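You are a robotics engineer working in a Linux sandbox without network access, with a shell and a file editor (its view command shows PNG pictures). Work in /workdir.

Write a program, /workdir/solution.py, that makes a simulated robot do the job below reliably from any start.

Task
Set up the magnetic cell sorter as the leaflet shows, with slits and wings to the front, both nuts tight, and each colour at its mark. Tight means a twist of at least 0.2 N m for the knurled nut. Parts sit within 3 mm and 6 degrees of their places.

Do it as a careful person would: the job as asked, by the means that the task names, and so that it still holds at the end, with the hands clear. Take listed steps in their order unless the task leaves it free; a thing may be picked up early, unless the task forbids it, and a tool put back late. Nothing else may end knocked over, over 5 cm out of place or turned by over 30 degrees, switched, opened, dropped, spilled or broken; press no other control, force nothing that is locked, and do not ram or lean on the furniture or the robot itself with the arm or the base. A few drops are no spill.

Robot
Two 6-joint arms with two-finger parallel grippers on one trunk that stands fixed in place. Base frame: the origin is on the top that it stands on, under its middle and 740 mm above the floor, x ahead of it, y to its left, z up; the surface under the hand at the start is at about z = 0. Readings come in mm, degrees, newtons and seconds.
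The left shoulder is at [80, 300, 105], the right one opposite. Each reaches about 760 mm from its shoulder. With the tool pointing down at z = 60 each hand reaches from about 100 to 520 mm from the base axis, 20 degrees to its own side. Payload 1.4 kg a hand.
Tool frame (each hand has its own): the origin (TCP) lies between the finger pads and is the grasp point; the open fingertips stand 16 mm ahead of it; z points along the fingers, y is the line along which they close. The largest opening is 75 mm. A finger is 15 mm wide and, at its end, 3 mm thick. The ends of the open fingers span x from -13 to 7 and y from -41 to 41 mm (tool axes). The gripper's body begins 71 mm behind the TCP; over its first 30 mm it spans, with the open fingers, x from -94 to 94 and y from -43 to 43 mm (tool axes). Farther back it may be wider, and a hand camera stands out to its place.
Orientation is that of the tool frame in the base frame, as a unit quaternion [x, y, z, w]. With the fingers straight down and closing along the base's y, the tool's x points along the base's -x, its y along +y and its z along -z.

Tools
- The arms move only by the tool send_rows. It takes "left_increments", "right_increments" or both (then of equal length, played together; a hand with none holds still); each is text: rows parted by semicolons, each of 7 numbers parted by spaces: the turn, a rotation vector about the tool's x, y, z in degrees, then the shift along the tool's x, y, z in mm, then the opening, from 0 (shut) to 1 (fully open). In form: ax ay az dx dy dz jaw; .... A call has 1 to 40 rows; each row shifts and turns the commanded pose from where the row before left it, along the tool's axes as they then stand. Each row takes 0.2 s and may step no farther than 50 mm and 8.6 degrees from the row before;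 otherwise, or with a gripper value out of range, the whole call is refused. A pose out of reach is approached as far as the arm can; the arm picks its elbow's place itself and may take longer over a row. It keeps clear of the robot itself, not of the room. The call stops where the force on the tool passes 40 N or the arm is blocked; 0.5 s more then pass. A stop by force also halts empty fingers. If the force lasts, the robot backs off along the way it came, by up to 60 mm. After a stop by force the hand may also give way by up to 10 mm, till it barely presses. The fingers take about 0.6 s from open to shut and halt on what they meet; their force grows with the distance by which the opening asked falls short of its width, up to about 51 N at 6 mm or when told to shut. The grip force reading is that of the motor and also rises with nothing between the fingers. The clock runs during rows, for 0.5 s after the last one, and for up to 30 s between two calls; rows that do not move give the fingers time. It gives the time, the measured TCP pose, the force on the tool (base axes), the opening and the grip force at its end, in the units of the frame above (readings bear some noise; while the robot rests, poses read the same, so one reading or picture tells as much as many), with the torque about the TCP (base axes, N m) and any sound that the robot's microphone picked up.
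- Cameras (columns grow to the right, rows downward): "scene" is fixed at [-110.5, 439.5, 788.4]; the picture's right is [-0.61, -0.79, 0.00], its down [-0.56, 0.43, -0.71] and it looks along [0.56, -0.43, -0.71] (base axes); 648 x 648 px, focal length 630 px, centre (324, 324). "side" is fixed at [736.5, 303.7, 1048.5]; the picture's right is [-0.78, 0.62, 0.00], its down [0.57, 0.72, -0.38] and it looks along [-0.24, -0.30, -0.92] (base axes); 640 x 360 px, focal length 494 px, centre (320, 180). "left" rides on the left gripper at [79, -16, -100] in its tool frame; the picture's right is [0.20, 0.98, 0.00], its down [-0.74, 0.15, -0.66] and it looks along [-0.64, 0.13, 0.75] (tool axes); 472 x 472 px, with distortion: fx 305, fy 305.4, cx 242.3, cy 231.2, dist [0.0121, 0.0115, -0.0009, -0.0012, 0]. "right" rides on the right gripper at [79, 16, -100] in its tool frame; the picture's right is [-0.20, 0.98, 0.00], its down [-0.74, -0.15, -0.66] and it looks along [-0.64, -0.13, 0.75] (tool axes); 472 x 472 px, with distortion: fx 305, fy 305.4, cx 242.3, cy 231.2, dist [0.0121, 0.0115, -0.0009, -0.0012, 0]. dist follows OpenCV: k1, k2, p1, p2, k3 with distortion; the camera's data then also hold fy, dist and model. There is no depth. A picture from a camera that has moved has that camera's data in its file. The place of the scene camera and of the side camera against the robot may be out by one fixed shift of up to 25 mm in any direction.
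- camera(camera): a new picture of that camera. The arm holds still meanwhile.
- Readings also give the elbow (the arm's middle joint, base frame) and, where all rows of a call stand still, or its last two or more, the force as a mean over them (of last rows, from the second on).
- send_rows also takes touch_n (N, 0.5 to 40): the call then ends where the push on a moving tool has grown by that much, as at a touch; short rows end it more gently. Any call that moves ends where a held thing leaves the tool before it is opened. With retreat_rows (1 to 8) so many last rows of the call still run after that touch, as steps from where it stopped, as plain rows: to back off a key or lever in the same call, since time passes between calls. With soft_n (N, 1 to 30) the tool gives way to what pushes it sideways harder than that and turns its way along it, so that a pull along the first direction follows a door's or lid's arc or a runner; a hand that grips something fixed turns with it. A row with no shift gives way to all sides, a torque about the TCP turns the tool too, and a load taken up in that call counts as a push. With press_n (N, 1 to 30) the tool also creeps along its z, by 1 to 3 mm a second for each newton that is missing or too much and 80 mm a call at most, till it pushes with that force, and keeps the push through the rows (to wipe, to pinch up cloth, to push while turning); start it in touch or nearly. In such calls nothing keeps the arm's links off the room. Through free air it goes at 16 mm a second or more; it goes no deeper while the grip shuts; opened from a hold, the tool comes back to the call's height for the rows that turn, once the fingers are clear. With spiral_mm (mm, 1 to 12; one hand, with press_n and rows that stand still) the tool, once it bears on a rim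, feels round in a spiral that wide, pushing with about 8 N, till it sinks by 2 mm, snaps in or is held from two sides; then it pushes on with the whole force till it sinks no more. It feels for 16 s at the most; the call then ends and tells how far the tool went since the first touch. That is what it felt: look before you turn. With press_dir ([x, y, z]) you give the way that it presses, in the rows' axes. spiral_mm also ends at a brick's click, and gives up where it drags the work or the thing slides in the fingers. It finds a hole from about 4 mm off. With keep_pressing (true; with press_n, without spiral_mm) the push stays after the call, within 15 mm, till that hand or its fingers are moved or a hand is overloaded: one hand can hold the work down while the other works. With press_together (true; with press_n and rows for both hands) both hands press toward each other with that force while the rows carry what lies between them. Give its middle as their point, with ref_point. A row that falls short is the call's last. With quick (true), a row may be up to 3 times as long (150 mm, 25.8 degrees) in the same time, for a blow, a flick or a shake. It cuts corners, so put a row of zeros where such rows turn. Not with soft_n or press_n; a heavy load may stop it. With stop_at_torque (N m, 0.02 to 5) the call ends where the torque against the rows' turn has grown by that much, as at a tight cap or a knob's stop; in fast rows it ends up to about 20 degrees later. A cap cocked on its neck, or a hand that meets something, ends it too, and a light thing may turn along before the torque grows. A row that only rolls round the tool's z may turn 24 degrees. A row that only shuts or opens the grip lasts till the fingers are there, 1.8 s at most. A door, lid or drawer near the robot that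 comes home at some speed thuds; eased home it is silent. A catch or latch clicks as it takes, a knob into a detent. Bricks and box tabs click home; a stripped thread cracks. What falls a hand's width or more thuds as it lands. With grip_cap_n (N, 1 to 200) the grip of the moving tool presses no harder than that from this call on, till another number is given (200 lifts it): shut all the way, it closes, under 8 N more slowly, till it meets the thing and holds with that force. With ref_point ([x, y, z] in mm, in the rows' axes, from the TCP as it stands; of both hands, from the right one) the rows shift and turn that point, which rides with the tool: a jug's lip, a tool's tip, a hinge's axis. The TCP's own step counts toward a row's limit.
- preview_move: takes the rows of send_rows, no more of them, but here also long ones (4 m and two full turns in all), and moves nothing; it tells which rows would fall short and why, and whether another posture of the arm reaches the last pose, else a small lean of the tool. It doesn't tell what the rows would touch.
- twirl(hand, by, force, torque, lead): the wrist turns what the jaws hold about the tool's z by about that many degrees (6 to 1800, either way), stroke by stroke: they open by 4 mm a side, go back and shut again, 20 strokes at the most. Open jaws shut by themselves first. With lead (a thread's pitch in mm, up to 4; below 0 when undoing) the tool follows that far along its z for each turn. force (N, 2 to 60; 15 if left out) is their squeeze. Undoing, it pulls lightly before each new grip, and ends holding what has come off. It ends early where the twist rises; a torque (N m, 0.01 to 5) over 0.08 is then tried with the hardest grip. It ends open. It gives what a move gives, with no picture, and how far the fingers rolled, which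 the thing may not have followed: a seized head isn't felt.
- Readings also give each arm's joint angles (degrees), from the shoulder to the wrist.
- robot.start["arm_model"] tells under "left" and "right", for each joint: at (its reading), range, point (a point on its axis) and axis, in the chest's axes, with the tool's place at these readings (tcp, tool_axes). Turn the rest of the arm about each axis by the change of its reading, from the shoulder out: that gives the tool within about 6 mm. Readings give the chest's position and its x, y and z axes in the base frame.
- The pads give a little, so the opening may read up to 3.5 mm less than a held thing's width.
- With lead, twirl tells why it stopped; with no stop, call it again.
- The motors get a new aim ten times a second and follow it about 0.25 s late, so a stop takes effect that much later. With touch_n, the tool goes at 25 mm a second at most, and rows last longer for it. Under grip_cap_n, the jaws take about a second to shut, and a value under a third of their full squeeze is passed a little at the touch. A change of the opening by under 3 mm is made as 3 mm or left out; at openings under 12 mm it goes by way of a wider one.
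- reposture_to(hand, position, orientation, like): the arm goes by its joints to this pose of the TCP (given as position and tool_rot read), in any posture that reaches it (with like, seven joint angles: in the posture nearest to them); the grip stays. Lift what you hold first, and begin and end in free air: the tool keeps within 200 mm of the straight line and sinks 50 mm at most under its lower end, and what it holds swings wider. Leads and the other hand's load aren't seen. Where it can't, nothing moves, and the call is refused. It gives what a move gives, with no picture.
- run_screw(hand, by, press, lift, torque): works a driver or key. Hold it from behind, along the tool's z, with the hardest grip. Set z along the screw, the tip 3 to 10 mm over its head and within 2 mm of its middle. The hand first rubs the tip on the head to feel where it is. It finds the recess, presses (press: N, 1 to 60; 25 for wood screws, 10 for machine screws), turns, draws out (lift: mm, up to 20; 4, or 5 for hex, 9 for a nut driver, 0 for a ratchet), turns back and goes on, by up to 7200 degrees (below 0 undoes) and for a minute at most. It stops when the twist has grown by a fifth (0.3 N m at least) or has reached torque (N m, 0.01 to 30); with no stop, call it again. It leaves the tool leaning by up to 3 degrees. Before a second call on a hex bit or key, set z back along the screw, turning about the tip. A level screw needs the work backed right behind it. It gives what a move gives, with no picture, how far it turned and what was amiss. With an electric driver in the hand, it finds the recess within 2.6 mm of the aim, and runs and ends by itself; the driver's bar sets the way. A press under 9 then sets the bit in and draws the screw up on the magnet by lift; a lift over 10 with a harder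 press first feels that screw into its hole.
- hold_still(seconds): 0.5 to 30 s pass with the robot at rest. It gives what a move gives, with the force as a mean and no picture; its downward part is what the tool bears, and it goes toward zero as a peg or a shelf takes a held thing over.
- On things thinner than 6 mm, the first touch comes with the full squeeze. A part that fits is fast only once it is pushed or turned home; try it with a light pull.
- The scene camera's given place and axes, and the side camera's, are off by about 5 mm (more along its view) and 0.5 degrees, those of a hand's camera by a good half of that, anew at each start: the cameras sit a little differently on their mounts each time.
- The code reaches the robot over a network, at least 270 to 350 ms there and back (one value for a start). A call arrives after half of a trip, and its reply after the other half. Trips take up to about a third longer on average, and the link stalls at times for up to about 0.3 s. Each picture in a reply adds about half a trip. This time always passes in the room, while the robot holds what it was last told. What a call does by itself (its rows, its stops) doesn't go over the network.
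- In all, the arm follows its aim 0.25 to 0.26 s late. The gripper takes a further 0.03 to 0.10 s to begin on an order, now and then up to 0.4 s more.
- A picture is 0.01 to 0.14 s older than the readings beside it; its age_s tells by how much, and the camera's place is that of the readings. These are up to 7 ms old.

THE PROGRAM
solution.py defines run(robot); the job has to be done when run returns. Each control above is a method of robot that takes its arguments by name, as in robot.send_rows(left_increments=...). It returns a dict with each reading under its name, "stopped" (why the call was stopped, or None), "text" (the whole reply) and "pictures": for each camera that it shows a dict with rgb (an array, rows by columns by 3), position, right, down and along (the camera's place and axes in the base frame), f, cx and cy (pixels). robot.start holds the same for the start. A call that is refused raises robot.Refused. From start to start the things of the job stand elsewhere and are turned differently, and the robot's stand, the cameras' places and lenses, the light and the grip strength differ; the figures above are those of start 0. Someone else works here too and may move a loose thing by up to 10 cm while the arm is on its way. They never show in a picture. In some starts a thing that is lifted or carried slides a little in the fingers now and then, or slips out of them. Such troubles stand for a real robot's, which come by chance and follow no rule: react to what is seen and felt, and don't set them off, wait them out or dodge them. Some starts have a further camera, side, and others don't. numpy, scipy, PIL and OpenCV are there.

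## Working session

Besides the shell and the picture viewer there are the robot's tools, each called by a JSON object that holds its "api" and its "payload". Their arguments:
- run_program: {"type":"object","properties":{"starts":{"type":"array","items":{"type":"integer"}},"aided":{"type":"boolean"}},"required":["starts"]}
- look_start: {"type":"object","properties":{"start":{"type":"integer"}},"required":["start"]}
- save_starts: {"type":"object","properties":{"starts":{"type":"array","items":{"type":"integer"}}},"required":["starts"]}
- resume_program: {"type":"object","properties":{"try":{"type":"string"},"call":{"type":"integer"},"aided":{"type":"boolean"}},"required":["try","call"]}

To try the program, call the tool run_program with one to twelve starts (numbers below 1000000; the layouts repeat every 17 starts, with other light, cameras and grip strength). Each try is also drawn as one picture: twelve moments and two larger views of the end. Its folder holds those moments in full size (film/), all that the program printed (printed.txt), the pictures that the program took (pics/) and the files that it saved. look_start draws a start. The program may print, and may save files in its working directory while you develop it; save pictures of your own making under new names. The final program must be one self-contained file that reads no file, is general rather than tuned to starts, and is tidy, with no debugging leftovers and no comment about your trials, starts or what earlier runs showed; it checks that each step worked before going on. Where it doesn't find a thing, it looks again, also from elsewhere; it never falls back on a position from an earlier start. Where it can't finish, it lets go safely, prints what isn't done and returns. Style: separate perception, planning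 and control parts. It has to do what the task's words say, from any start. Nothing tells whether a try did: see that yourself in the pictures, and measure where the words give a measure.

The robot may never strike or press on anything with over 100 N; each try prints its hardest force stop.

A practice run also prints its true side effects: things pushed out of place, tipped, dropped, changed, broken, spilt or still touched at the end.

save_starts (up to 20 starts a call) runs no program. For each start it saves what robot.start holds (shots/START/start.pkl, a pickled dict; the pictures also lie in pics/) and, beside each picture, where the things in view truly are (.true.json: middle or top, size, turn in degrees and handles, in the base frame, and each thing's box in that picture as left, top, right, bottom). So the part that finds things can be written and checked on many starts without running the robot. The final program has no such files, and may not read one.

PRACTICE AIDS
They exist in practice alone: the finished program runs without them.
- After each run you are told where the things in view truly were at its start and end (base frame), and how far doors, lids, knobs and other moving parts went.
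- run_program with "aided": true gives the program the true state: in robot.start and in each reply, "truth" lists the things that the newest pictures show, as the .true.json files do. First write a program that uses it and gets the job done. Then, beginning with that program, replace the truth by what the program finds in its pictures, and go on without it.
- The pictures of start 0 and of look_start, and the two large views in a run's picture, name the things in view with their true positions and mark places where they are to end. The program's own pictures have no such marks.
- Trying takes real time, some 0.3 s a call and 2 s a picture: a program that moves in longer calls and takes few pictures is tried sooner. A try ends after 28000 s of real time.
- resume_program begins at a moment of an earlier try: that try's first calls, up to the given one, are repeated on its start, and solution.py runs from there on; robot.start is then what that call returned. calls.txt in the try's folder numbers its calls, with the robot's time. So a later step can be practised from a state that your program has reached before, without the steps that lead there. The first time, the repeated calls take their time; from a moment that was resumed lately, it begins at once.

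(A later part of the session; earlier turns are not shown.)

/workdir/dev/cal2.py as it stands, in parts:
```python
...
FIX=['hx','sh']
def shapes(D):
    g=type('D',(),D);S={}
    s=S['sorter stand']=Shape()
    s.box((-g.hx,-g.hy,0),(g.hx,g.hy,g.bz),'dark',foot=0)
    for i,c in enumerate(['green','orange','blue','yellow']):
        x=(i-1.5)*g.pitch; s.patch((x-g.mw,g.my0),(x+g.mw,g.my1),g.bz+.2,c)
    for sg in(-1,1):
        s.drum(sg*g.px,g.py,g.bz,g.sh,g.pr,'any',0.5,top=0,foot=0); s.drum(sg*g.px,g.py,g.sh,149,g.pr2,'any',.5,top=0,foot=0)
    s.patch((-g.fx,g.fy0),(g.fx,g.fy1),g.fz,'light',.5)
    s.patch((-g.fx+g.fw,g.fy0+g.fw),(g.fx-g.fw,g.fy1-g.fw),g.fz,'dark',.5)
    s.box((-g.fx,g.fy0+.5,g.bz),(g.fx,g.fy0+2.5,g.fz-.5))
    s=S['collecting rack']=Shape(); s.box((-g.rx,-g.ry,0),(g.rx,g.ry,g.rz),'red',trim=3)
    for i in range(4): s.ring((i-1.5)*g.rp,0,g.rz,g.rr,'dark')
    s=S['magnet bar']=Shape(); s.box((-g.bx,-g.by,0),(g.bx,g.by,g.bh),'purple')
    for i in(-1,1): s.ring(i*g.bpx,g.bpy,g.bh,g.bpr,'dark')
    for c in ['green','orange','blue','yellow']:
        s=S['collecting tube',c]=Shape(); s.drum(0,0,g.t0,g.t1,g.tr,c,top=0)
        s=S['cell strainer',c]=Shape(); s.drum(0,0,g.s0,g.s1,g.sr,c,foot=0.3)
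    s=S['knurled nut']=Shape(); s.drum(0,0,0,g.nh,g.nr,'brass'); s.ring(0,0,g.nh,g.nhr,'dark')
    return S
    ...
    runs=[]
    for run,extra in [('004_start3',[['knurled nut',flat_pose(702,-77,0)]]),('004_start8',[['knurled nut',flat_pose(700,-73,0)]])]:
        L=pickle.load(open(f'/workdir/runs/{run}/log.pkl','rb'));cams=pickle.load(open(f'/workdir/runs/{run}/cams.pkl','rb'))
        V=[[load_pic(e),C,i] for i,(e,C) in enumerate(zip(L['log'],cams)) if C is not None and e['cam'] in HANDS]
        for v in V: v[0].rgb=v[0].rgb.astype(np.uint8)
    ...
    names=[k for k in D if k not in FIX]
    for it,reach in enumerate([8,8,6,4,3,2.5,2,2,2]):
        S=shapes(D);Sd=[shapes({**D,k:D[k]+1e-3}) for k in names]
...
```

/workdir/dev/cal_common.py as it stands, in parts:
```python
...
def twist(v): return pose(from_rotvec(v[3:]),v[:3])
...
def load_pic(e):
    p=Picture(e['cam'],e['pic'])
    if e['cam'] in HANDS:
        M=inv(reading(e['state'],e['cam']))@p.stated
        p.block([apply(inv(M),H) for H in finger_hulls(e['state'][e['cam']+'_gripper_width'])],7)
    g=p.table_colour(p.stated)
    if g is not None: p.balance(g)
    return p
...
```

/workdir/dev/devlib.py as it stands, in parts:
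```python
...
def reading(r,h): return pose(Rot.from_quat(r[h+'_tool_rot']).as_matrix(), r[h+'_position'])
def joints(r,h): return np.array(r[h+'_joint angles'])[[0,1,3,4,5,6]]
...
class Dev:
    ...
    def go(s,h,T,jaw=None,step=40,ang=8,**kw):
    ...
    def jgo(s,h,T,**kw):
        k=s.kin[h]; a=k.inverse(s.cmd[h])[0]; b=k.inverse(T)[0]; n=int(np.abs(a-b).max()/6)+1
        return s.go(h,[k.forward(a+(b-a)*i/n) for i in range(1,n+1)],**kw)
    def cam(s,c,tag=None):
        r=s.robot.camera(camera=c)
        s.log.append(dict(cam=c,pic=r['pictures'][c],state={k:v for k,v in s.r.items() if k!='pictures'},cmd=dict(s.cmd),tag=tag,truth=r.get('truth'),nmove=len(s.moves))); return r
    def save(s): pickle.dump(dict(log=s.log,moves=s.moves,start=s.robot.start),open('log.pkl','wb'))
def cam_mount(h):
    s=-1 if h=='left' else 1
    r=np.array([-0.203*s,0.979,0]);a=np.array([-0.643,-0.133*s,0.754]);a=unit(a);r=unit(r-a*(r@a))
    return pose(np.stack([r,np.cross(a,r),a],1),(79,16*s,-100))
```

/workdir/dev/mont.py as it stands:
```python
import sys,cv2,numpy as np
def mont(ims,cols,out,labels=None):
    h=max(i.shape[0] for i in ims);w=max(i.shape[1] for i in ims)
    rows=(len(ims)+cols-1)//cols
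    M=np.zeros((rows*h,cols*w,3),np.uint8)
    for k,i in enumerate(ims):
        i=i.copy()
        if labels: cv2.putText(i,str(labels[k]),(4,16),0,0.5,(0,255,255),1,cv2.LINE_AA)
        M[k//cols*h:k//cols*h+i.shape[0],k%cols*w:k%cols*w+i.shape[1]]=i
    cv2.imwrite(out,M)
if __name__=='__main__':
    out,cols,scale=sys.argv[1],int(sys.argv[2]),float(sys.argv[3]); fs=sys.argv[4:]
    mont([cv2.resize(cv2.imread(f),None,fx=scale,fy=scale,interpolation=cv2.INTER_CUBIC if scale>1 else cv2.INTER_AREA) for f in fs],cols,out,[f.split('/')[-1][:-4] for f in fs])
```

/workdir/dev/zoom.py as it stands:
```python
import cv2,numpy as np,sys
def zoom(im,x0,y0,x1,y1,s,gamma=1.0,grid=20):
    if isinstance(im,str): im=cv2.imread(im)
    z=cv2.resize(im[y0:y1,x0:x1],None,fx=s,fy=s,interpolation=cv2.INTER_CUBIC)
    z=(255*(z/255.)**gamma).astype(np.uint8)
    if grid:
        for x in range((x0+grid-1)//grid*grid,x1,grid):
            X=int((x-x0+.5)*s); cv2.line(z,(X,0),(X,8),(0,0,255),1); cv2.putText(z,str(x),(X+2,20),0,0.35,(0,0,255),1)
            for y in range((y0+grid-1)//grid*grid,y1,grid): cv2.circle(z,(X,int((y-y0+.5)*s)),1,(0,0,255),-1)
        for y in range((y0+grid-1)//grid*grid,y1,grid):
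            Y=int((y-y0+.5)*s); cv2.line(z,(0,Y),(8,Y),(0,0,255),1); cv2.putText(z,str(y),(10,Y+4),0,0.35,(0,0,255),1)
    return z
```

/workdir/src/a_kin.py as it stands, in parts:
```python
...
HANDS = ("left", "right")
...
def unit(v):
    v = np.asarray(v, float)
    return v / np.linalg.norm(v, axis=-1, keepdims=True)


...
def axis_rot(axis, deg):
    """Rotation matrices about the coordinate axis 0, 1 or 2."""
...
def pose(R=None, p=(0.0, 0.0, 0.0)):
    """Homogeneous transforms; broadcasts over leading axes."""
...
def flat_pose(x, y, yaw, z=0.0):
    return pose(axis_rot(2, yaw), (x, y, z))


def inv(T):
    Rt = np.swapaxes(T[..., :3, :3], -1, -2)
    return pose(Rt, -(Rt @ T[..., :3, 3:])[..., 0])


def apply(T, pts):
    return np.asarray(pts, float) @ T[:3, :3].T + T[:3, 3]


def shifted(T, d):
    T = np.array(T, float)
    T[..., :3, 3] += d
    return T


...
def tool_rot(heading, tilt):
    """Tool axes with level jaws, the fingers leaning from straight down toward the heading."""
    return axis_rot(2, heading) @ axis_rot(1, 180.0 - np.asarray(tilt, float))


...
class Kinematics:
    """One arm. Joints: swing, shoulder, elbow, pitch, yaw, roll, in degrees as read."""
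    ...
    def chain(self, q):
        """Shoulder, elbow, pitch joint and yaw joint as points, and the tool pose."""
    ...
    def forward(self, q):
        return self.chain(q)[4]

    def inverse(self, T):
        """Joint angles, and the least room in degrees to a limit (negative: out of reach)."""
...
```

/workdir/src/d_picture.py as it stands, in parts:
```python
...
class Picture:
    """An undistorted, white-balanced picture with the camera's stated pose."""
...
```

```bash
cd /workdir; python3 - <<'E'
s=open('dev/cal2.py').read()
a=s.index('D=dict');b=s.index('def shapes')
s=s[:a]+"""D=dict(bz=12.01,pitch=40,mw=12.3,my0=-48.2,my1=-33.5,px=98,py=10.4,pr=6.9,sh=109,pr2=3.9,fx=83.8,fy0=-26.1,fy1=21.2,fz=18,fw=4,hx=117.6,hy=57,
  rx=78.6,ry=19.1,rz=36,rp=40,rr=6.4,bx=111.6,by=17.8,bh=30.01,bpx=98,bpy=10,bpr=4.3,
  tr=6.,t0=46.1,t1=73,sr=10.8,s0=11.1,s1=28,nr=11.8,nh=16.1,nhr=4,r0=0.01,b0=0.01)
FIX=['pitch','sh','rz','bh','rp','px','bpx','t1']
"""+s[b:]
s=s.replace("(-g.rx,-g.ry,0)","(-g.rx,-g.ry,g.r0)").replace("(-g.bx,-g.by,0)","(-g.bx,-g.by,g.b0)").replace("[8,8,6,4,3,2.5,2,2,2]","[6,4,3,2.5,2,2,2]")
s=s.replace("[['knurled nut',flat_pose(702,-77,0)]]","[]").replace("[['knurled nut',flat_pose(700,-73,0)]]","[]")
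s=s.replace("V=[[load_pic(e),C,i] for i,(e,C) in enumerate(zip(L['log'],cams)) if C is not None and e['cam'] in HANDS]","V=[[load_pic(L['log'][i]),shifted(C,(0,0,0)),i] for i,C in pickle.load(open(f'/workdir/runs/{run}/ba.pkl','rb'))[2].items()]")
open('dev/cal2.py','w').write(s)
E
export OMP_NUM_THREADS=1 OPENBLAS_NUM_THREADS=1; python3 dev/cal2.py | cut -c1-900
cat > dev/err1.py <<'E'
exec(open('/workdir/dev/cal_common.py').read())
from scipy.optimize import least_squares
def data(run,h):
    L=pickle.load(open(f'/workdir/runs/{run}/log.pkl','rb'));_,_,V=pickle.load(open(f'/workdir/runs/{run}/ba.pkl','rb'))
    out=[];k=Kinematics(h)
    for i,C in V.items():
        e=L['log'][i]
        if e['cam']!=h: continue
        S=Picture(h,e['pic']).stated
        mv=[m for m in L['moves'][:e['nmove']] if m[0]==h]
        out.append(dict(q=joints(e['state'],h),T=reading(e['state'],h),S=S,C=C,qc=k.inverse(e['cmd'][h])[0],qp=joints(mv[-2][2],h)))
    return out
if __name__=='__main__':
    A={(r,h):data(r,h) for r in ['004_start3','004_start8'] for h in HANDS}
    pickle.dump(A,open('/workdir/dev/errdata.pkl','wb'))
    for (r,h),d in A.items():
        k=Kinematics(h)
        E=np.array([k.inverse(e['C']@inv(e['S'])@e['T'])[0]-k.inverse(e['T'])[0] for e in d])
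        P=np.array([(e['C']@inv(e['S'])@e['T']-e['T'])[:3,3] for e in d])
        print(r,h,len(d),'dq mean',E.mean(0),'sd',E.std(0),'tcp',P.mean(0),P.std(0))
        if r=='004_start3':
            for e,x in list(zip(d,E))[:18]: print('   ',e['q'].round(0),x,np.sign(e['q']-e['qp']).astype(int))
E
python3 dev/err1.py
```

```text
0 112490.16310963979 0.733116163586385
1 117789.13060124169 0.4088167877438604
2 112162.77241966852 0.3517490359475016
3 107575.00323227824 0.32303020018082595
4 100770.55948699493 0.29117226082324044
5 101076.4996648372 0.28909849188357123
6 101354.76116634147 0.28805802038697464
{'bz': 12.29, 'pitch': 40.0, 'mw': 12.32, 'my0': -48.08, 'my1': -33.45, 'px': 98.0, 'py': 10.34, 'pr': 6.87, 'sh': 109.0, 'pr2': 3.88, 'fx': 83.75, 'fy0': -26.06, 'fy1': 21.21, 'fz': 18.39, 'fw': 3.92, 'hx': 117.31, 'hy': 56.72, 'rx': 78.12, 'ry': 18.59, 'rz': 36.0, 'rp': 40.0, 'rr': 6.39, 'bx': 111.16, 'by': 17.32, 'bh': 30.01, 'bpx': 98.0, 'bpy': 9.96, 'bpr': 4.25, 'tr': 5.96, 't0': 45.87, 't1': 73.0, 'sr': 10.69, 's0': 10.6, 's1': 27.75, 'nr': 11.65, 'nh': 14.43, 'nhr': 4.77, 'r0': 1.44, 'b0': 0.01}
[('sorter stand', [509.0, -5.0], 85.0), ('collecting rack', [517.5, 255.6], 178.6), ('magnet bar', [764.5, 37.1], 175.2), (('collecting tube', 'green'), [313.0, 85.3], -178.0), (('cell strainer', 'green'), [76.0, -50.0], 39.0), (('collecting tube', 'orange'), [401.0, 88.6], -178.0), (('cell strainer', 'orange'), [403.6, -138.5], 84.0), (('collecting tube', 'blue'), [269.0, 83.7], -178.0), (('cell strainer', 'blue'), [187.4, 134.8], -46.0), (('collecting tube', 'yellow'), [357.0, 86.9], -178.0), (('cell strainer', 'yellow'), [375.4, 160.7], 117.0), ('knurled nut', [639.2, -36.5], -171.0)]
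[('sorter stand', [469.0, -7.0], 22.0), ('collecting rack', [693.5, 73.5], -44.0), ('magnet bar', [515.7, 261.2], -29.3), (('collecting tube', 'green'), [202.9, 100.8], 180.0), (('cell strainer', 'green'), [469.7, -164.8], 66.0), (('collecting tube', 'orange'), [291.0, 100.4], -180.0), (('cell strainer', 'orange'), [89.0, -161.0], -45.0), (('collecting tube', 'blue'), [158.5, 101.6], 180.0), (('cell strainer', 'blue'), [267.6, 270.4], -94.0), (('collecting tube', 'yellow'), [247.0, 100.5], -180.0), (('cell strainer', 'yellow'), [186.1, 50.4], 104.0), ('knurled nut', [765.2, -40.7], -179.0)]
004_start3 left 36 dq mean [0.57 0.76 0.09 0.41 1.32 1.38] sd [0.48 0.61 0.85 0.55 0.43 0.47] tcp [-0.71 -0.39 -6.61] [2.35 1.75 1.47]
    [17. 25. 56. 81. 62. 85.] [ 0.    0.19  1.14 -0.29  0.86  1.  ] [ 1  1 -1  1 -1  1]
    [ 33.   3.  84.  63.  87. -31.] [ 0.87  1.07 -0.26  0.84  1.7   1.65] [ 1 -1  1 -1  1 -1]
    [ 16.  23.  62.  66.  65. 108.] [ 0.21  0.18  1.17 -0.24  0.75  0.91] [-1  1 -1  1 -1  1]
    [ 25.  30.  49.  76.  79. 108.] [-0.16  0.2   1.18 -0.13  0.77  0.82] [ 1  1 -1  1  1 -1]
    [ 25. -12. 105.  48.  81. -30.] [ 1.07  0.97 -0.12  0.6   1.86  1.66] [ 1 -1  1 -1  1 -1]
    [ 37. -16. 120.  36.  84.  -0.] [ 0.52  1.59 -0.58  0.77  1.43  1.12] [ 1 -1  1 -1  1  1]
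    [ 40. -12. 116.  36. 101.  -0.] [ 0.29  1.71 -0.72  0.85  1.19  1.01] [ 1  1 -1  0  1  0]
    [ 16.  -1. 100.  57.  70. -80.] [ 1.26  0.02  0.94 -0.31  1.79  2.08] [-1  1 -1  1 -1 -1]
    [ 31. -21. 122.  35.  82.  35.] [ 0.23  1.57 -0.48  0.58  1.09  0.79] [ 1 -1  1 -1  1  1]
    [ 13.  -1. 105.  49.  62. -51.] [1.31 0.47 0.15 0.14 1.86 1.99] [-1  1 -1  1 -1 -1]
    [ 14.   5.  85.  67.  58. -20.] [ 0.78  0.7  -0.34  0.58  1.64  1.71] [ 1  1 -1  1 -1  1]
    [ 16.  11.  71.  74.  67. -60.] [0.89 0.06 0.68 0.09 1.74 1.98] [ 1  1 -1  1  1 -1]
    [ 18.  20.  65.  70.  67. -59.] [0.76 0.21 0.53 0.21 1.75 1.75] [ 1  1 -1 -1  1  1]
    [24. 16. 67. 71. 73. 12.] [ 0.48  1.18 -0.6   0.87  1.36  1.35] [ 1 -1  1  1  1  1]
    [ 26.   2.  89.  58.  78. -84.] [ 0.91  0.17  1.1  -0.17  1.83  1.79] [ 1 -1  1 -1  1 -1]
    [ 23.   6.  79.  69.  75. -61.] [1.29 0.22 0.68 0.1  1.94 1.89] [-1  1 -1  1 -1  1]
    [ 48.  27.  54.  76. 102.  30.] [-0.05  1.71 -1.24  1.37  0.9   0.87] [ 1  1 -1  1  1  1]
    [ 40.   6.  78.  65. 100. -46.] [ 1.07  1.14 -0.05  0.79  1.77  1.6 ] [-1 -1  1 -1 -1 -1]
004_start3 right 36 dq mean [ 0.83 -1.26  1.32 -1.22  0.08 -3.19] sd [0.29 0.44 0.51 0.38 0.19 0.28] tcp [-3.57  2.27  2.25] [1.72 1.16 1.25]
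    [30.  8. 84. 56. 78. 89.] [ 0.43 -1.1   0.99 -1.07  0.02 -3.58] [ 1  1 -1 -1 -1  1]
    [ 26.  -8.  99.  51.  80. -69.] [ 0.72 -1.91  1.66 -1.41 -0.05 -3.43] [-1 -1  1 -1  1 -1]
    [25. 16. 69. 67. 73. -5.] [ 0.7  -1.51  1.58 -1.46  0.16 -3.51] [-1  1 -1  1 -1  1]
    [32. 18. 64. 77. 78.  8.] [ 0.63 -1.38  1.53 -1.52  0.17 -3.28] [ 1  1 -1  1  1  1]
    [ 54.  20.  60.  81. 118.  61.] [ 0.98 -0.56  0.82 -0.82 -0.09 -2.69] [ 1  1 -1  1  1  1]
    [ 40.   8.  75.  74.  99. -29.] [ 1.22 -1.45  1.51 -1.3   0.24 -2.93] [-1 -1  1 -1 -1 -1]
    [38.  5. 83. 62. 91.  9.] [ 1.13 -1.1   0.96 -0.96  0.38 -3.22] [-1 -1  1 -1 -1  1]
    [ 44. -18. 117.  39.  97. -29.] [ 1.24 -1.53  1.15 -0.89  0.58 -3.03] [ 1 -1  1 -1  1 -1]
    [ 44. -11. 103.  49. 102.  68.] [ 1.29 -1.07  0.71 -0.68  0.19 -3.14] [-1  1 -1  1  1  1]
    [ 31.  -1.  89.  63.  86. -64.] [ 0.82 -1.88  1.78 -1.57  0.07 -3.32] [-1  1 -1  1 -1 -1]
    [38. 24. 55. 76. 98. 91.] [ 0.63 -1.02  1.3  -1.31 -0.17 -3.26] [ 1  1 -1  1  1  1]
    [ 23.  16.  61.  78.  80. -54.] [ 0.64 -2.1   2.63 -2.17  0.01 -3.37] [-1 -1  1  1 -1 -1]
    [ 40.  23.  56.  83. 101.  31.] [ 0.71 -1.    1.21 -1.23 -0.11 -3.07] [ 1  1 -1  1  1  1]
    [44.  3. 87. 61. 94. 92.] [ 0.8  -0.73  0.64 -0.86  0.17 -3.26] [ 1 -1  1 -1 -1  1]
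    [ 53.   5.  82.  67. 113. 100.] [ 0.93 -0.46  0.26 -0.52 -0.15 -2.99] [ 1  1 -1  1  1  1]
    [ 61.  10.  86.  57. 118.  48.] [ 1.04 -0.45  0.61 -0.64  0.11 -2.7 ] [ 1  1  1 -1  1 -1]
    [ 48. -15. 116.  36. 104.  46.] [ 1.47 -1.03  0.51 -0.36  0.5  -3.03] [-1 -1  1 -1 -1 -1]
    [ 10. -10. 108.  50.  61. -59.] [ 0.22 -1.89  1.3  -1.09 -0.2  -3.67] [-1  1 -1  1 -1 -1]
004_start8 left 36 dq mean [ 0.79 -0.58  0.53 -0.26  0.91 -0.69] sd [0.25 0.27 0.39 0.38 0.2  0.19] tcp [-2.64 -0.91  0.45] [1.19 1.06 1.05]
004_start8 right 36 dq mean [-0.08  0.21  0.14  1.85  0.81  0.58] sd [0.56 0.43 0.72 0.56 0.3  0.56] tcp [-4.78 -5.75 -4.55] [1.59 3.07 1.93]
```

```bash
cd /workdir; cat > dev/err2.py <<'E'
exec(open('/workdir/dev/cal_common.py').read())
from scipy.optimize import least_squares
A=pickle.load(open('/workdir/dev/errdata.pkl','rb'))
def grav(k,q):
    # gravity torque (N m) along each joint's positive sense
    def U(q):
        s,e,p,y,T=k.chain(q)
        return 9.81e-3*(1.47*(0.5*s+0.5*e)[2]+0.98*(0.5*e+0.5*p)[2]+0.47*(0.25*p+0.75*y)[2]+0.40*apply(T,(-44,0,-130))[2]+0.6*apply(T,(-38,0,-90))[2])
    return np.array([-(U(q+np.eye(6)[j]*.01)-U(q))/np.radians(.01) for j in range(6)])
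def fit(d,h,feats,show=True):
    k=Kinematics(h)
    for e in d:
        e.setdefault('qi',k.inverse(e['T'])[0]); e.setdefault('g',grav(k,e['qi'])); e['M']=inv(e['T'])@e['S']
    F=[np.array([f(e) for e in d]) for f in feats.values()];Q=np.array([e['qi'] for e in d]);C=np.array([e['C'] for e in d]);M=d[0]['M']
    def res(x,raw=False):
        q=Q+sum(x[12+6*i:18+6*i]*f for i,f in enumerate(F))
        P=twist(x[6:12])@flat_pose(0,0,0)@k.forward(q)@M@twist(x[:6])
        E=inv(P)@C; tcp=(C@inv(M)-P@inv(M))[:,:3,3]
        r=np.c_[tcp,np.degrees(Rot.from_matrix(C[:,:3,:3]@P[:,:3,:3].transpose(0,2,1)).as_rotvec())]
        if raw: return r
        return np.r_[(r/[.4,.4,.4,.12,.12,.12]).ravel(),x[:6]/[3,3,3,.4,.4,.4],x[6:12]/[4,4,1,.1,.1,.5],x[12:]/3]
    s=least_squares(res,np.zeros(12+6*len(F)),loss='soft_l1');r=res(s.x,True)
    print(h,'+'.join(feats),'rms',r.std(0))
    if show:
        print('    mount',s.x[:6],'base',s.x[6:12])
        for i,n in enumerate(feats): print('    ',n,s.x[12+6*i:18+6*i])
    return r,s.x
one=lambda e:np.ones(6)
if __name__=='__main__':
  for (r,h),d in A.items():
    print(r)
    fit(d,h,dict(c=one))
    fit(d,h,dict(c=one,g=lambda e:e['g']),False)
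    fit(d,h,dict(c=one,dir=lambda e:np.sign(e['q']-e['qp'])),False)
    fit(d,h,dict(c=one,q=lambda e:(e['q']-[30,0,85,60,90,0])/57),False)
    fit(d,h,dict(c=one,g=lambda e:e['g'],dir=lambda e:np.sign(e['q']-e['qp']),q=lambda e:(e['q']-[30,0,85,60,90,0])/57))
E
python3 dev/err2.py
```

```text
004_start3
left c rms [0.5  0.91 0.34 0.07 0.11 0.12]
    mount [-0.43  0.11  4.57  0.24  0.2   0.16] base [ 1.22 -0.43 -3.31  0.53 -0.28 -0.1 ]
     c [-0.36  0.14  0.18  0.95  0.32  0.85]
left c+g rms [0.49 0.88 0.33 0.07 0.1  0.12]
left c+dir rms [0.31 0.32 0.29 0.07 0.08 0.09]
left c+q rms [0.49 0.87 0.35 0.07 0.1  0.12]
left c+g+dir+q rms [0.26 0.3  0.24 0.07 0.09 0.07]
    mount [-0.52 -1.    5.52  0.3   0.18  0.15] base [ 1.4  -0.83 -2.38  0.18 -0.7  -0.09]
     c [-0.26  0.91 -1.66  0.9   0.41  0.87]
     g [-0.   -0.04  0.25  0.59  0.74 -0.04]
     dir [-0.15 -0.05 -0.01 -0.02 -0.04 -0.05]
     q [ 0.1   0.65  0.1   0.4   0.03 -0.01]
004_start3
right c rms [0.49 0.46 0.45 0.1  0.09 0.11]
    mount [ 1.45  1.31 -0.46  0.06 -0.07 -0.2 ] base [-5.   -1.9  -1.55 -0.53 -0.11 -0.32]
     c [ 0.28 -0.2   0.38 -1.68 -0.77 -3.56]
right c+g rms [0.44 0.46 0.4  0.09 0.08 0.11]
right c+dir rms [0.3  0.32 0.41 0.08 0.08 0.08]
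right c+q rms [0.45 0.45 0.44 0.09 0.08 0.11]
right c+g+dir+q rms [0.3  0.27 0.36 0.07 0.08 0.06]
    mount [ 1.36  0.79 -0.04  0.07 -0.07 -0.2 ] base [-3.96 -1.34 -1.17 -0.14 -0.6  -0.3 ]
     c [ 0.36  0.41 -1.57 -1.58 -0.69 -3.52]
     g [-0.   -0.01  0.29  0.38 -0.12 -0.16]
     dir [-0.11 -0.02 -0.01 -0.02 -0.05 -0.03]
     q [-0.09  0.52  0.04  0.26 -0.53 -0.03]
004_start8
left c rms [0.53 0.73 0.48 0.09 0.11 0.15]
    mount [-0.79  1.09  0.12  0.02  0.05  0.1 ] base [-1.53  2.93 -3.86  0.61 -0.45  0.16]
     c [ 0.38  0.16 -0.13 -0.36 -0.12 -0.78]
left c+g rms [0.53 0.69 0.41 0.09 0.12 0.15]
left c+dir rms [0.38 0.41 0.5  0.09 0.09 0.09]
left c+q rms [0.53 0.69 0.48 0.09 0.12 0.15]
left c+g+dir+q rms [0.32 0.37 0.39 0.09 0.1  0.07]
    mount [-0.64 -0.17  1.14  0.09  0.05  0.09] base [-1.25  1.99 -1.45  0.16 -0.91  0.15]
     c [ 0.41  0.91 -2.61 -0.6  -0.06 -0.82]
     g [ 0.   -0.03  0.43  0.52  0.85 -0.16]
     dir [-0.13 -0.06 -0.02 -0.02 -0.01 -0.01]
     q [ 0.    0.74  0.04  0.61 -0.03 -0.02]
004_start8
right c rms [0.52 0.62 0.73 0.12 0.13 0.12]
    mount [-0.99  0.15 -5.65  0.33  0.19  0.25] base [ 5.02 -1.05 -4.05 -0.36 -0.82  0.22]
     c [-0.34  0.36  0.8   1.31  0.36  0.8 ]
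right c+g rms [0.49 0.6  0.74 0.11 0.14 0.12]
right c+dir rms [0.3  0.32 0.74 0.08 0.11 0.1 ]
right c+q rms [0.5  0.6  0.72 0.11 0.13 0.12]
right c+g+dir+q rms [0.25 0.31 0.74 0.09 0.1  0.08]
    mount [-1.04 -0.68 -5.16  0.37  0.2   0.25] base [ 5.47 -0.37 -4.25 -0.13 -1.2   0.22]
     c [-0.42  1.79 -1.1   1.65  0.3   0.73]
     g [-0.   -0.17  0.26  0.16  0.37 -1.99]
     dir [-0.13 -0.04  0.01 -0.02 -0.04 -0.04]
     q [ 0.05  1.48 -0.06 -0.03 -0.17 -0.02]
```

```bash
cd /workdir
cat > dev/e3.py <<'E'
def run(robot):
    d=Dev(robot); d.verbose=False
    for h in HANDS:
        s=1 if h=='left' else -1
        d.go(h,shifted(d.cmd[h],(-60,20*s,30))); d.jgo(h,pose(tool_rot(0,30),(330,330*s,230)))
    def view(h,c,dist,hd,t,zmin,v=-0.33,jaw=None):
        M=cam_mount(h);R=tool_rot(hd,t);pc=np.array(c)-R@M[:3,:3]@unit([0,v,1])*dist;T=pose(R,pc-R@M[:3,3])
        T[2,3]=max(T[2,3],zmin)
        q,m=d.kin[h].inverse(T)
        if m<1: print('unreachable',c,hd,t,q);return
        up=lambda T:pose(tool_rot(np.degrees(np.arctan2(-T[1,0],-T[0,0])),max(t,20)),(T[0,3],T[1,3],max(T[2,3],175)))
        d.go(h,[up(d.cmd[h]),up(T),T],jaw); d.cam(h,(c,hd,t)); print(len(d.log),c,hd,t,T[:3,3])
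    for c,dist,hd,t,z in [((470,285,25),110,-20,0,55),((480,280,25),120,60,-10,55),((480,280,15),120,40,25,55),((530,250,25),130,-90,10,55),
        ((267,269,20),100,0,-10,45),((267,269,20),100,0,35,30),((267,269,20),120,-60,-20,45),
        ((235,0,60),130,-80,15,125),((280,0,60),120,-90,25,125),((148,-10,60),130,-110,10,125),((200,-5,60),150,-20,10,125),((250,100,50),130,-70,15,100),((290,100,50),120,-10,10,100)]:
        view('left',c,dist,hd,t,z)
    d.go('left',[shifted(d.cmd['left'],(0,0,40)),pose(tool_rot(-20,25),(330,150,200))])
    for T in [pose(tool_rot(-40,35),(540,70,195)),pose(tool_rot(-40,50),(540,75,190))]: d.go('left',T);d.cam('left')
    d.go('left',[pose(tool_rot(-35,40),(600,60,200)),pose(tool_rot(-35,50),(640,20,150)),pose(tool_rot(-35,50),(650,0,90))]);d.cam('left')
    d.go('left',[pose(tool_rot(-35,50),(640,20,150)),pose(tool_rot(-35,40),(560,100,220)),pose(tool_rot(0,30),(330,330,230))])
    for c,dist,hd,t,z in [((235,0,60),130,80,15,125),((260,-70,20),130,60,10,125),((471,-165,20),100,20,30,35)]: view('right',c,dist,hd,t,z)
    d.go('right',[shifted(d.cmd['right'],(-40,0,100)),pose(tool_rot(40,30),(280,-100,220)),pose(tool_rot(40,75),(330,-60,260))])
    for T in [pose(tool_rot(-70,40),(300,130,250)),pose(tool_rot(-70,40)@axis_rot(2,80),(300,130,250))]:
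        d.jgo('left',T,jaw=0.3);d.cam('right');d.cam('left')
    d.save()
E
cat src/a_kin.py dev/devlib.py dev/e3.py > solution.py
```

```text
(no output)
```

{"api": "run_program", "payload": {"starts": [8], "aided": true}}

```text
start 8: the program ran to its end; ended at 62 s after 47 calls; force stops 0; side effects: none; picture: runs/005_start8/film.png
truly, at the start (base frame, mm): sorter stand middle [469.0, -7.0, 77.0], turned 22.0 degrees; collecting rack middle [694.0, 74.0, 18.0], turned -44.0 degrees; magnet bar middle [514.0, 261.0, 15.0], turned -29.0 degrees; collecting tube middle [203.0, 100.0, 42.0], turned -180.0 degrees; separation column middle [279.0, -1.0, 52.0], turned -176.0 degrees; cell strainer middle [471.0, -165.0, 14.0], turned 66.0 degrees; collecting tube middle [291.0, 100.0, 42.0], turned -180.0 degrees; separation column middle [235.0, -4.0, 52.0], turned -176.0 degrees; cell strainer middle [89.0, -161.0, 14.0], turned -45.0 degrees; collecting tube middle [159.0, 100.0, 42.0], turned -180.0 degrees; separation column middle [192.0, -7.0, 52.0], turned -176.0 degrees; cell strainer middle [267.0, 269.0, 14.0], turned -94.0 degrees; collecting tube middle [247.0, 100.0, 42.0], turned -180.0 degrees; separation column middle [148.0, -10.0, 52.0], turned -176.0 degrees; cell strainer middle [186.0, 49.0, 14.0], turned 104.0 degrees; knurled nut middle [763.0, -39.0, 8.0], turned -179.0 degrees
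truly, at the end (base frame, mm): sorter stand middle [469.0, -7.0, 77.0], turned 22.0 degrees; collecting rack middle [694.0, 74.0, 18.0], turned -44.0 degrees; magnet bar middle [514.0, 261.0, 15.0], turned -29.0 degrees; collecting tube middle [203.0, 100.0, 42.0], turned -180.0 degrees; separation column middle [279.0, -1.0, 52.0], turned -176.0 degrees; cell strainer middle [471.0, -165.0, 14.0], turned 66.0 degrees; collecting tube middle [291.0, 100.0, 42.0], turned -180.0 degrees; separation column middle [235.0, -4.0, 52.0], turned -176.0 degrees; cell strainer middle [89.0, -161.0, 14.0], turned -45.0 degrees; collecting tube middle [159.0, 100.0, 42.0], turned -180.0 degrees; separation column middle [192.0, -7.0, 52.0], turned -176.0 degrees; cell strainer middle [267.0, 269.0, 14.0], turned -94.0 degrees; collecting tube middle [247.0, 100.0, 42.0], turned -180.0 degrees; separation column middle [148.0, -10.0, 52.0], turned -176.0 degrees; cell strainer middle [186.0, 49.0, 14.0], turned 104.0 degrees; knurled nut middle [763.0, -39.0, 8.0], turned -179.0 degrees
unreachable (470, 285, 25) -20 0 [  4.2   57.49  35.2   87.3   90.   -15.8 ]
unreachable (480, 280, 25) 60 -10 [-9.23 52.95 46.12 87.29 82.27 50.34]
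1 (480, 280, 15) 40 25 [495.56 301.67  55.  ]
2 (530, 250, 25) -90 10 [535.82 224.21  55.  ]
3 (267, 269, 20) 0 -10 [306.09 277.17  45.  ]
4 (267, 269, 20) 0 35 [305.12 277.17  37.16]
5 (267, 269, 20) -60 -20 [290.27 241.9   45.  ]
6 (235, 0, 60) -80 15 [244.82 -22.17 125.  ]
7 (280, 0, 60) -90 25 [286.6  -25.85 125.  ]
8 (148, -10, 60) -110 10 [144.64 -36.22 125.  ]
9 (200, -5, 60) -20 10 [215.66  -6.18 125.  ]
10 (250, 100, 50) -70 15 [263.52  79.87 100.  ]
11 (290, 100, 50) -10 10 [321.8  101.09 100.  ]
15 (235, 0, 60) 80 15 [244.82  22.17 125.  ]
16 (260, -70, 20) 60 10 [277.93 -50.57 125.  ]
17 (471, -165, 20) 20 30 [ 510.88 -159.17   35.  ]
```

```bash
cd /workdir; python3 - <<'E'
exec(open('/workdir/dev/cal_common.py').read())
L=pickle.load(open('runs/005_start8/log.pkl','rb'))['log']
def z(i,c=(0,0,472,330),s=1.35): return cv2.rotate(zoom(L[i]['pic']['rgb'][...,::-1].copy(),*c,s,1.0,0),cv2.ROTATE_180)
I=[0,1,2,3,5,6,7,9,12,13,14,15]
mont([z(i) for i in I],3,'v/a.png',I)
E
```

```text
(no output)
```

View /workdir/v/a.png

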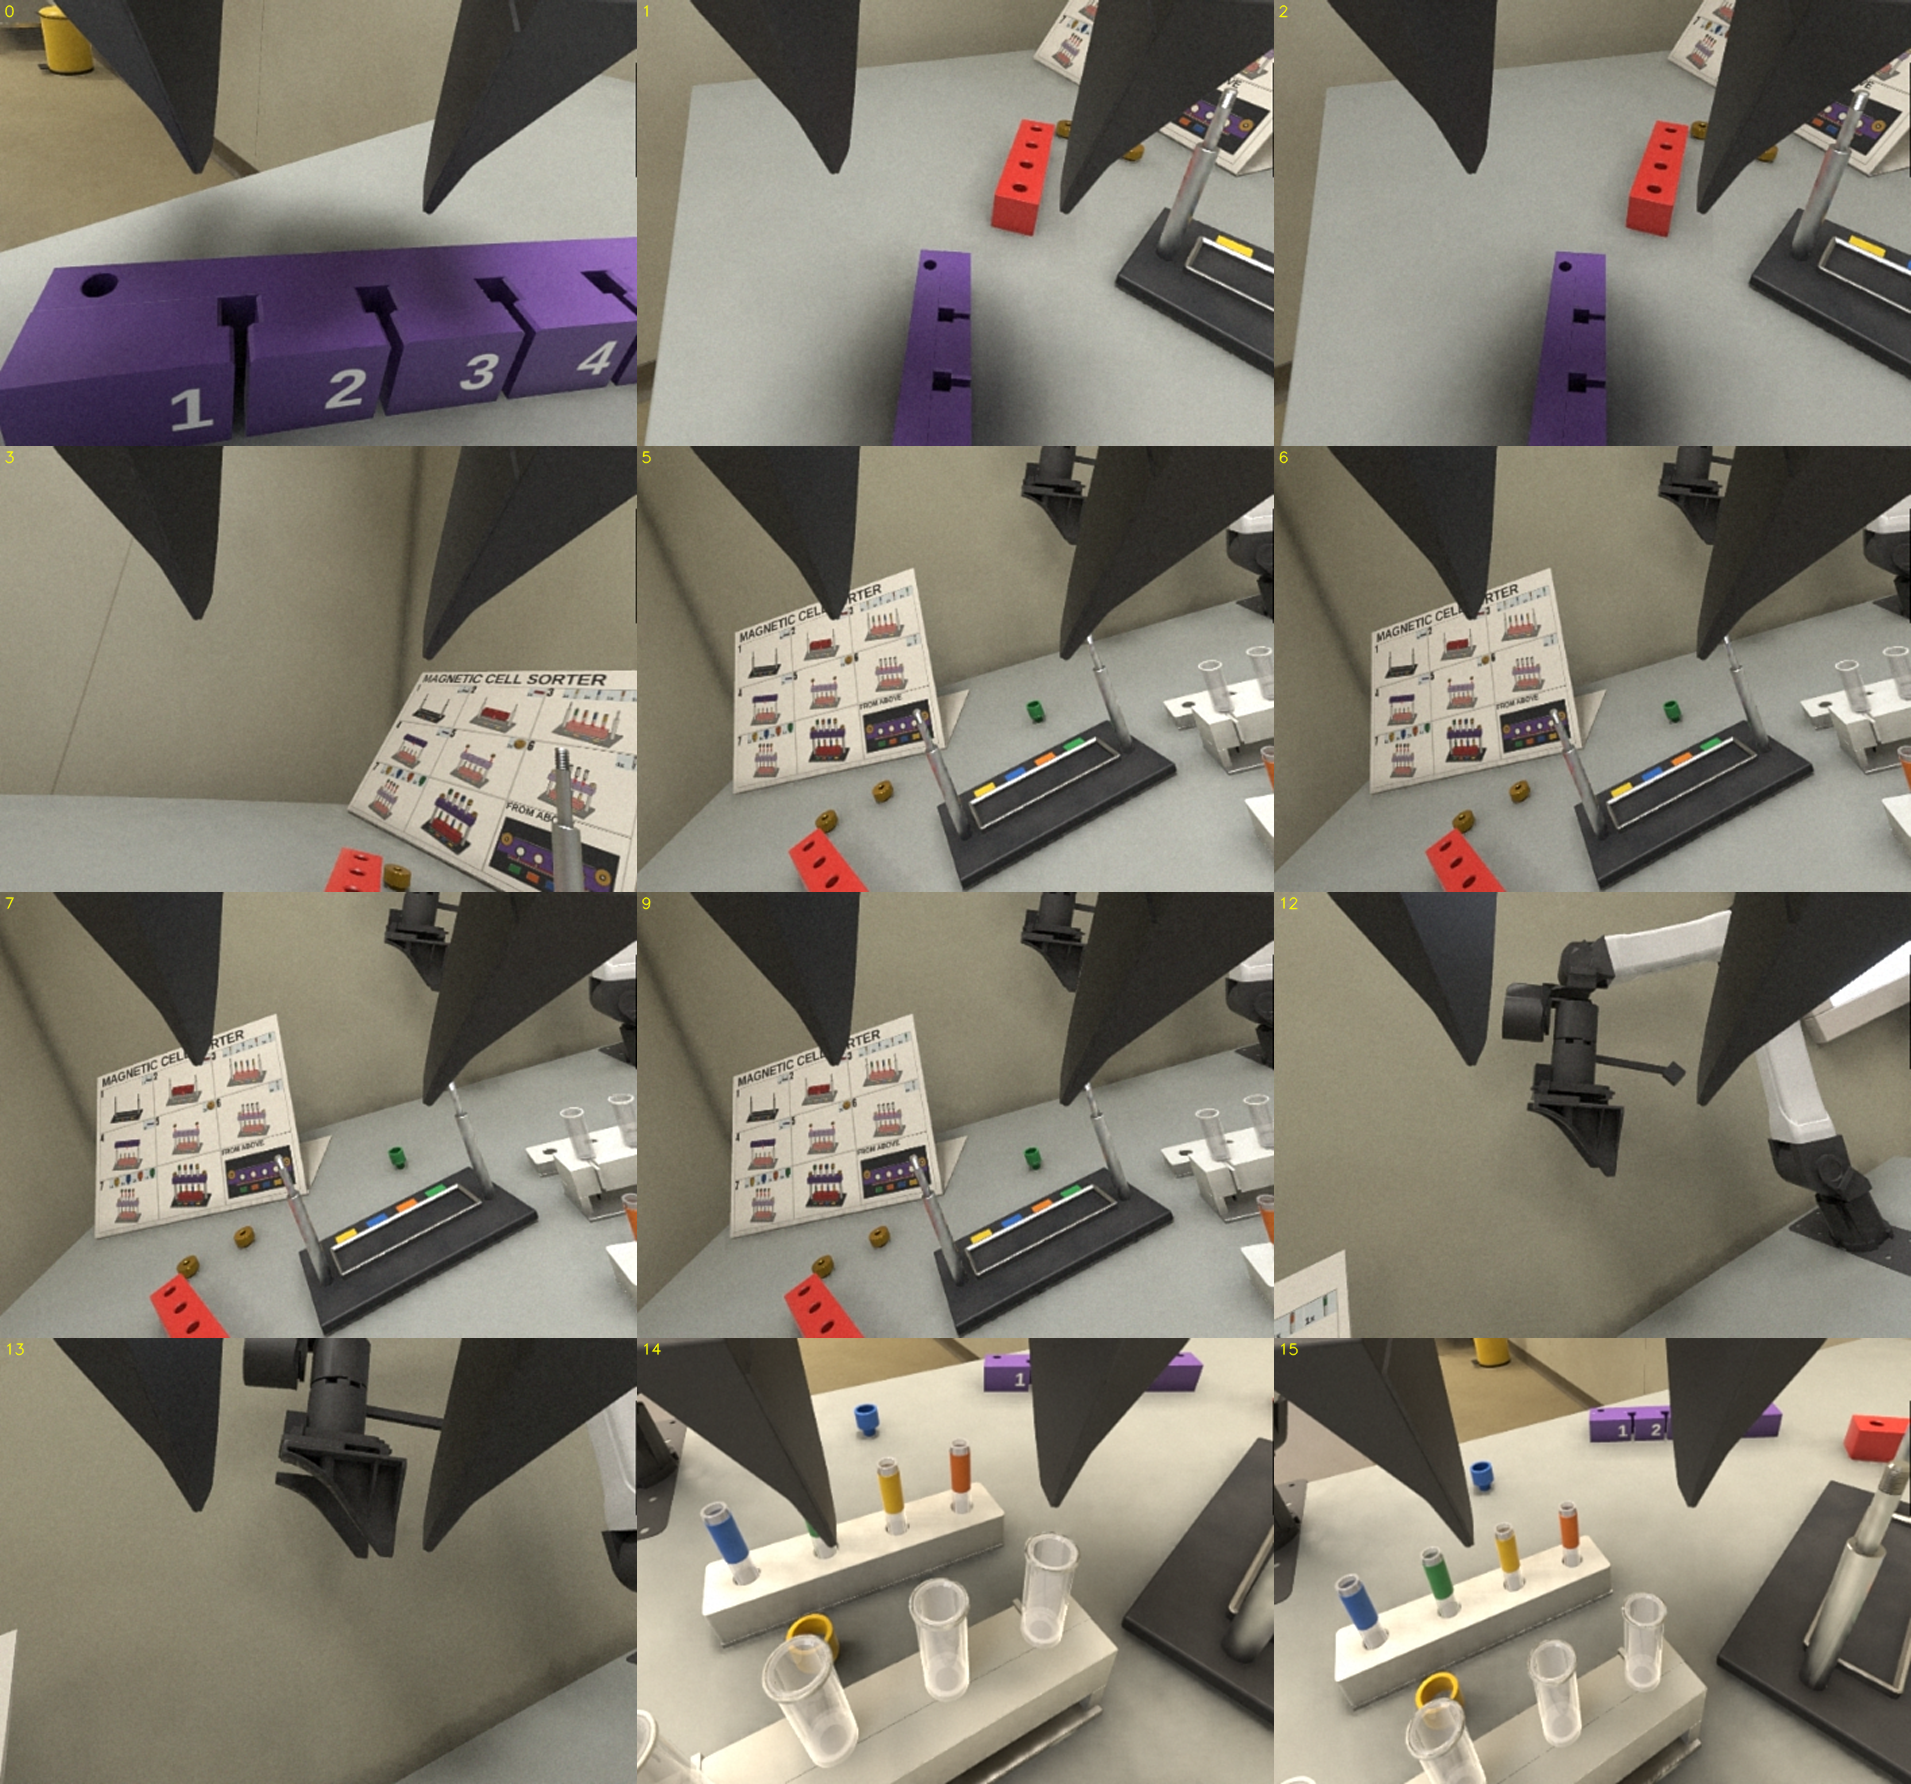

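```bash
cd /workdir; python3 - <<'E'
exec(open('/workdir/dev/cal_common.py').read())
L=pickle.load(open('runs/005_start8/log.pkl','rb'))
for h,T,r in L['moves'][4:9]:
    print(h,T[:3,3],r[h+'_position'],joints(r,h),r['stopped'],r['time_s'])
    print('   ',[l for l in r['text'].split('\n') if not l.startswith(('left_','right_','chest','time'))], [k for k in r if not k.startswith(('left_','right_','chest','time'))])
E
```

```text
left [495.56 301.67  55.  ] [496.7, 301.6, 63.1] [  2.3  26.3  86.6  47.3 106.1  39.6] None 8.7
    ["left joints allow a turn about the tool's z of: [160.0, -80.0]"] ['stopped', 'text', "left joints allow a turn about the tool's z of", 'truth']
left [535.82 224.21  55.  ] [518.1, 259.0, 177.8] [  4.1  43.   32.   87.   79.6 -30.8] None 13.0
    ['left hand out of reach, approached as far as the arm can: row 14 (row 14: joint 4 at its end (1 is at the shoulder); short by 5.0 mm and 7.0 degrees)', "left joints allow a turn about the tool's z of: [80.0, 0.0]"] ['stopped', 'text', 'left hand out of reach, approached as far as the arm can', "left joints allow a turn about the tool's z of", 'truth']
left [306.09 277.17  45.  ] [516.9, 258.9, 180.1] [  4.1  43.1  31.3  87.7  79.4 -31.1] None 14.6
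    ['left hand out of reach, approached as far as the arm can: row 1 (row 1: joint 4 at its end (1 is at the shoulder); short by 32.0 mm and 2.0 degrees)', "left joints allow a turn about the tool's z of: [80.0, 0.0]"] ['stopped', 'text', 'left hand out of reach, approached as far as the arm can', "left joints allow a turn about the tool's z of", 'truth']
left [305.12 277.17  37.16] [518.6, 256.5, 181.9] [ -6.2   4.4 109.3   6.8  50.7 -21.3] None 18.1
    ["left joints allow a turn about the tool's z of: [90.0, -140.0]"] ['stopped', 'text', "left joints allow a turn about the tool's z of", 'truth']
left [290.27 241.9   45.  ] [432.4, 279.2, 286.0] [ -8.9   9.5  62.9  87.3  48.3 -99.4] None 21.9
    ['left hand out of reach, approached as far as the arm can: row 12 (row 12: joint 4 at its end (1 is at the shoulder); short by 2.0 mm and 3.0 degrees)', "left joints allow a turn about the tool's z of: [10.0, 0.0]"] ['stopped', 'text', 'left hand out of reach, approached as far as the arm can', "left joints allow a turn about the tool's z of", 'truth']
```

```bash
cd /workdir; cat > dev/fr1.py <<'E'
exec(open('/workdir/dev/err2.py').read().split("def fit")[0])
for (r,h),d in A.items():
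    k=Kinematics(h)
    E=np.array([e['qc']-k.inverse(e['T'])[0] for e in d]);S=np.array([np.sign(e['q']-e['qp'])*(abs(e['q']-e['qp'])>1.5) for e in d]);G=np.array([grav(k,e['q']) for e in d])
    print(r,h)
    for j in range(6):
        m=S[:,j]!=0;X=np.c_[np.ones(m.sum()),S[m,j]];x=np.linalg.lstsq(X,E[m,j],rcond=None)[0]
        X2=np.c_[X,G[m,j]-G[m,j].mean(),S[m,j]*(abs(G[m,j])-abs(G[m,j]).mean())];x2=np.linalg.lstsq(X2,E[m,j],rcond=1e-3)[0]
        print('  j',j,'off,db',x,'sd %.2f'%(E[m,j]-X@x).std(),'g %.2f+-%.2f'%(G[m,j].mean(),G[m,j].std()),x2,'sd %.2f'%(E[m,j]-X2@x2).std())
E
python3 dev/fr1.py
```

```text
004_start3 left
  j 0 off,db [0.2  0.25] sd 0.12 g 0.00+-0.00 [0.2  0.25 0.   0.  ] sd 0.12
  j 1 off,db [-0.07  0.65] sd 0.26 g 6.79+-1.67 [-0.13  0.7  -0.05  0.05] sd 0.24
  j 2 off,db [-0.05  0.49] sd 0.41 g 5.28+-0.27 [-0.1   0.52 -0.24  0.43] sd 0.40
  j 3 off,db [-0.06  0.64] sd 0.31 g 0.65+-0.17 [-0.01  0.69  0.56  0.54] sd 0.30
  j 4 off,db [0.13 0.5 ] sd 0.16 g 0.13+-0.14 [ 0.13  0.47 -0.33 -0.14] sd 0.16
  j 5 off,db [0.17 0.41] sd 0.15 g -0.00+-0.01 [0.17 0.42 2.47 7.49] sd 0.14
004_start3 right
  j 0 off,db [0.07 0.2 ] sd 0.11 g 0.00+-0.00 [0.07 0.2  0.   0.  ] sd 0.11
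  j 1 off,db [0.17 0.75] sd 0.21 g 6.50+-1.38 [0.15 0.74 0.04 0.06] sd 0.19
  j 2 off,db [-0.54  0.62] sd 0.35 g 5.30+-0.29 [-0.56  0.56  0.59  0.16] sd 0.31
  j 3 off,db [0.31 0.65] sd 0.26 g 0.69+-0.16 [ 0.32  0.63 -0.38  0.29] sd 0.25
  j 4 off,db [0.02 0.45] sd 0.15 g -0.01+-0.14 [ 0.02  0.48  0.29 -0.21] sd 0.14
  j 5 off,db [0.15 0.44] sd 0.17 g -0.00+-0.01 [ 0.15  0.43 -1.73 -4.22] sd 0.17
004_start8 left
  j 0 off,db [0.14 0.32] sd 0.11 g 0.00+-0.00 [0.14 0.32 0.   0.  ] sd 0.11
  j 1 off,db [-0.    0.69] sd 0.18 g 5.95+-1.73 [-0.08  0.69 -0.    0.07] sd 0.15
  j 2 off,db [-0.19  0.59] sd 0.26 g 5.31+-0.26 [-0.2   0.58  0.09  0.05] sd 0.25
  j 3 off,db [0.09 0.57] sd 0.23 g 0.64+-0.19 [0.12 0.57 0.05 0.29] sd 0.22
  j 4 off,db [0.08 0.5 ] sd 0.16 g 0.10+-0.16 [0.09 0.51 0.03 0.19] sd 0.16
  j 5 off,db [0.11 0.45] sd 0.18 g -0.00+-0.01 [0.12 0.47 5.44 2.43] sd 0.17
004_start8 right
  j 0 off,db [0.07 0.19] sd 0.10 g 0.00+-0.00 [0.07 0.19 0.   0.  ] sd 0.10
  j 1 off,db [-0.03  0.55] sd 0.17 g 5.56+-1.59 [-0.07  0.56 -0.01  0.04] sd 0.16
  j 2 off,db [0.14 0.54] sd 0.28 g 5.28+-0.29 [ 0.1   0.55 -0.08  0.3 ] sd 0.26
  j 3 off,db [-0.23  0.6 ] sd 0.23 g 0.66+-0.20 [-0.19  0.58 -0.07  0.48] sd 0.22
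  j 4 off,db [0.08 0.51] sd 0.14 g 0.04+-0.14 [0.08 0.51 0.02 0.26] sd 0.14
  j 5 off,db [0.04 0.37] sd 0.15 g -0.00+-0.01 [ 0.04  0.32 -7.92 -8.27] sd 0.13
```

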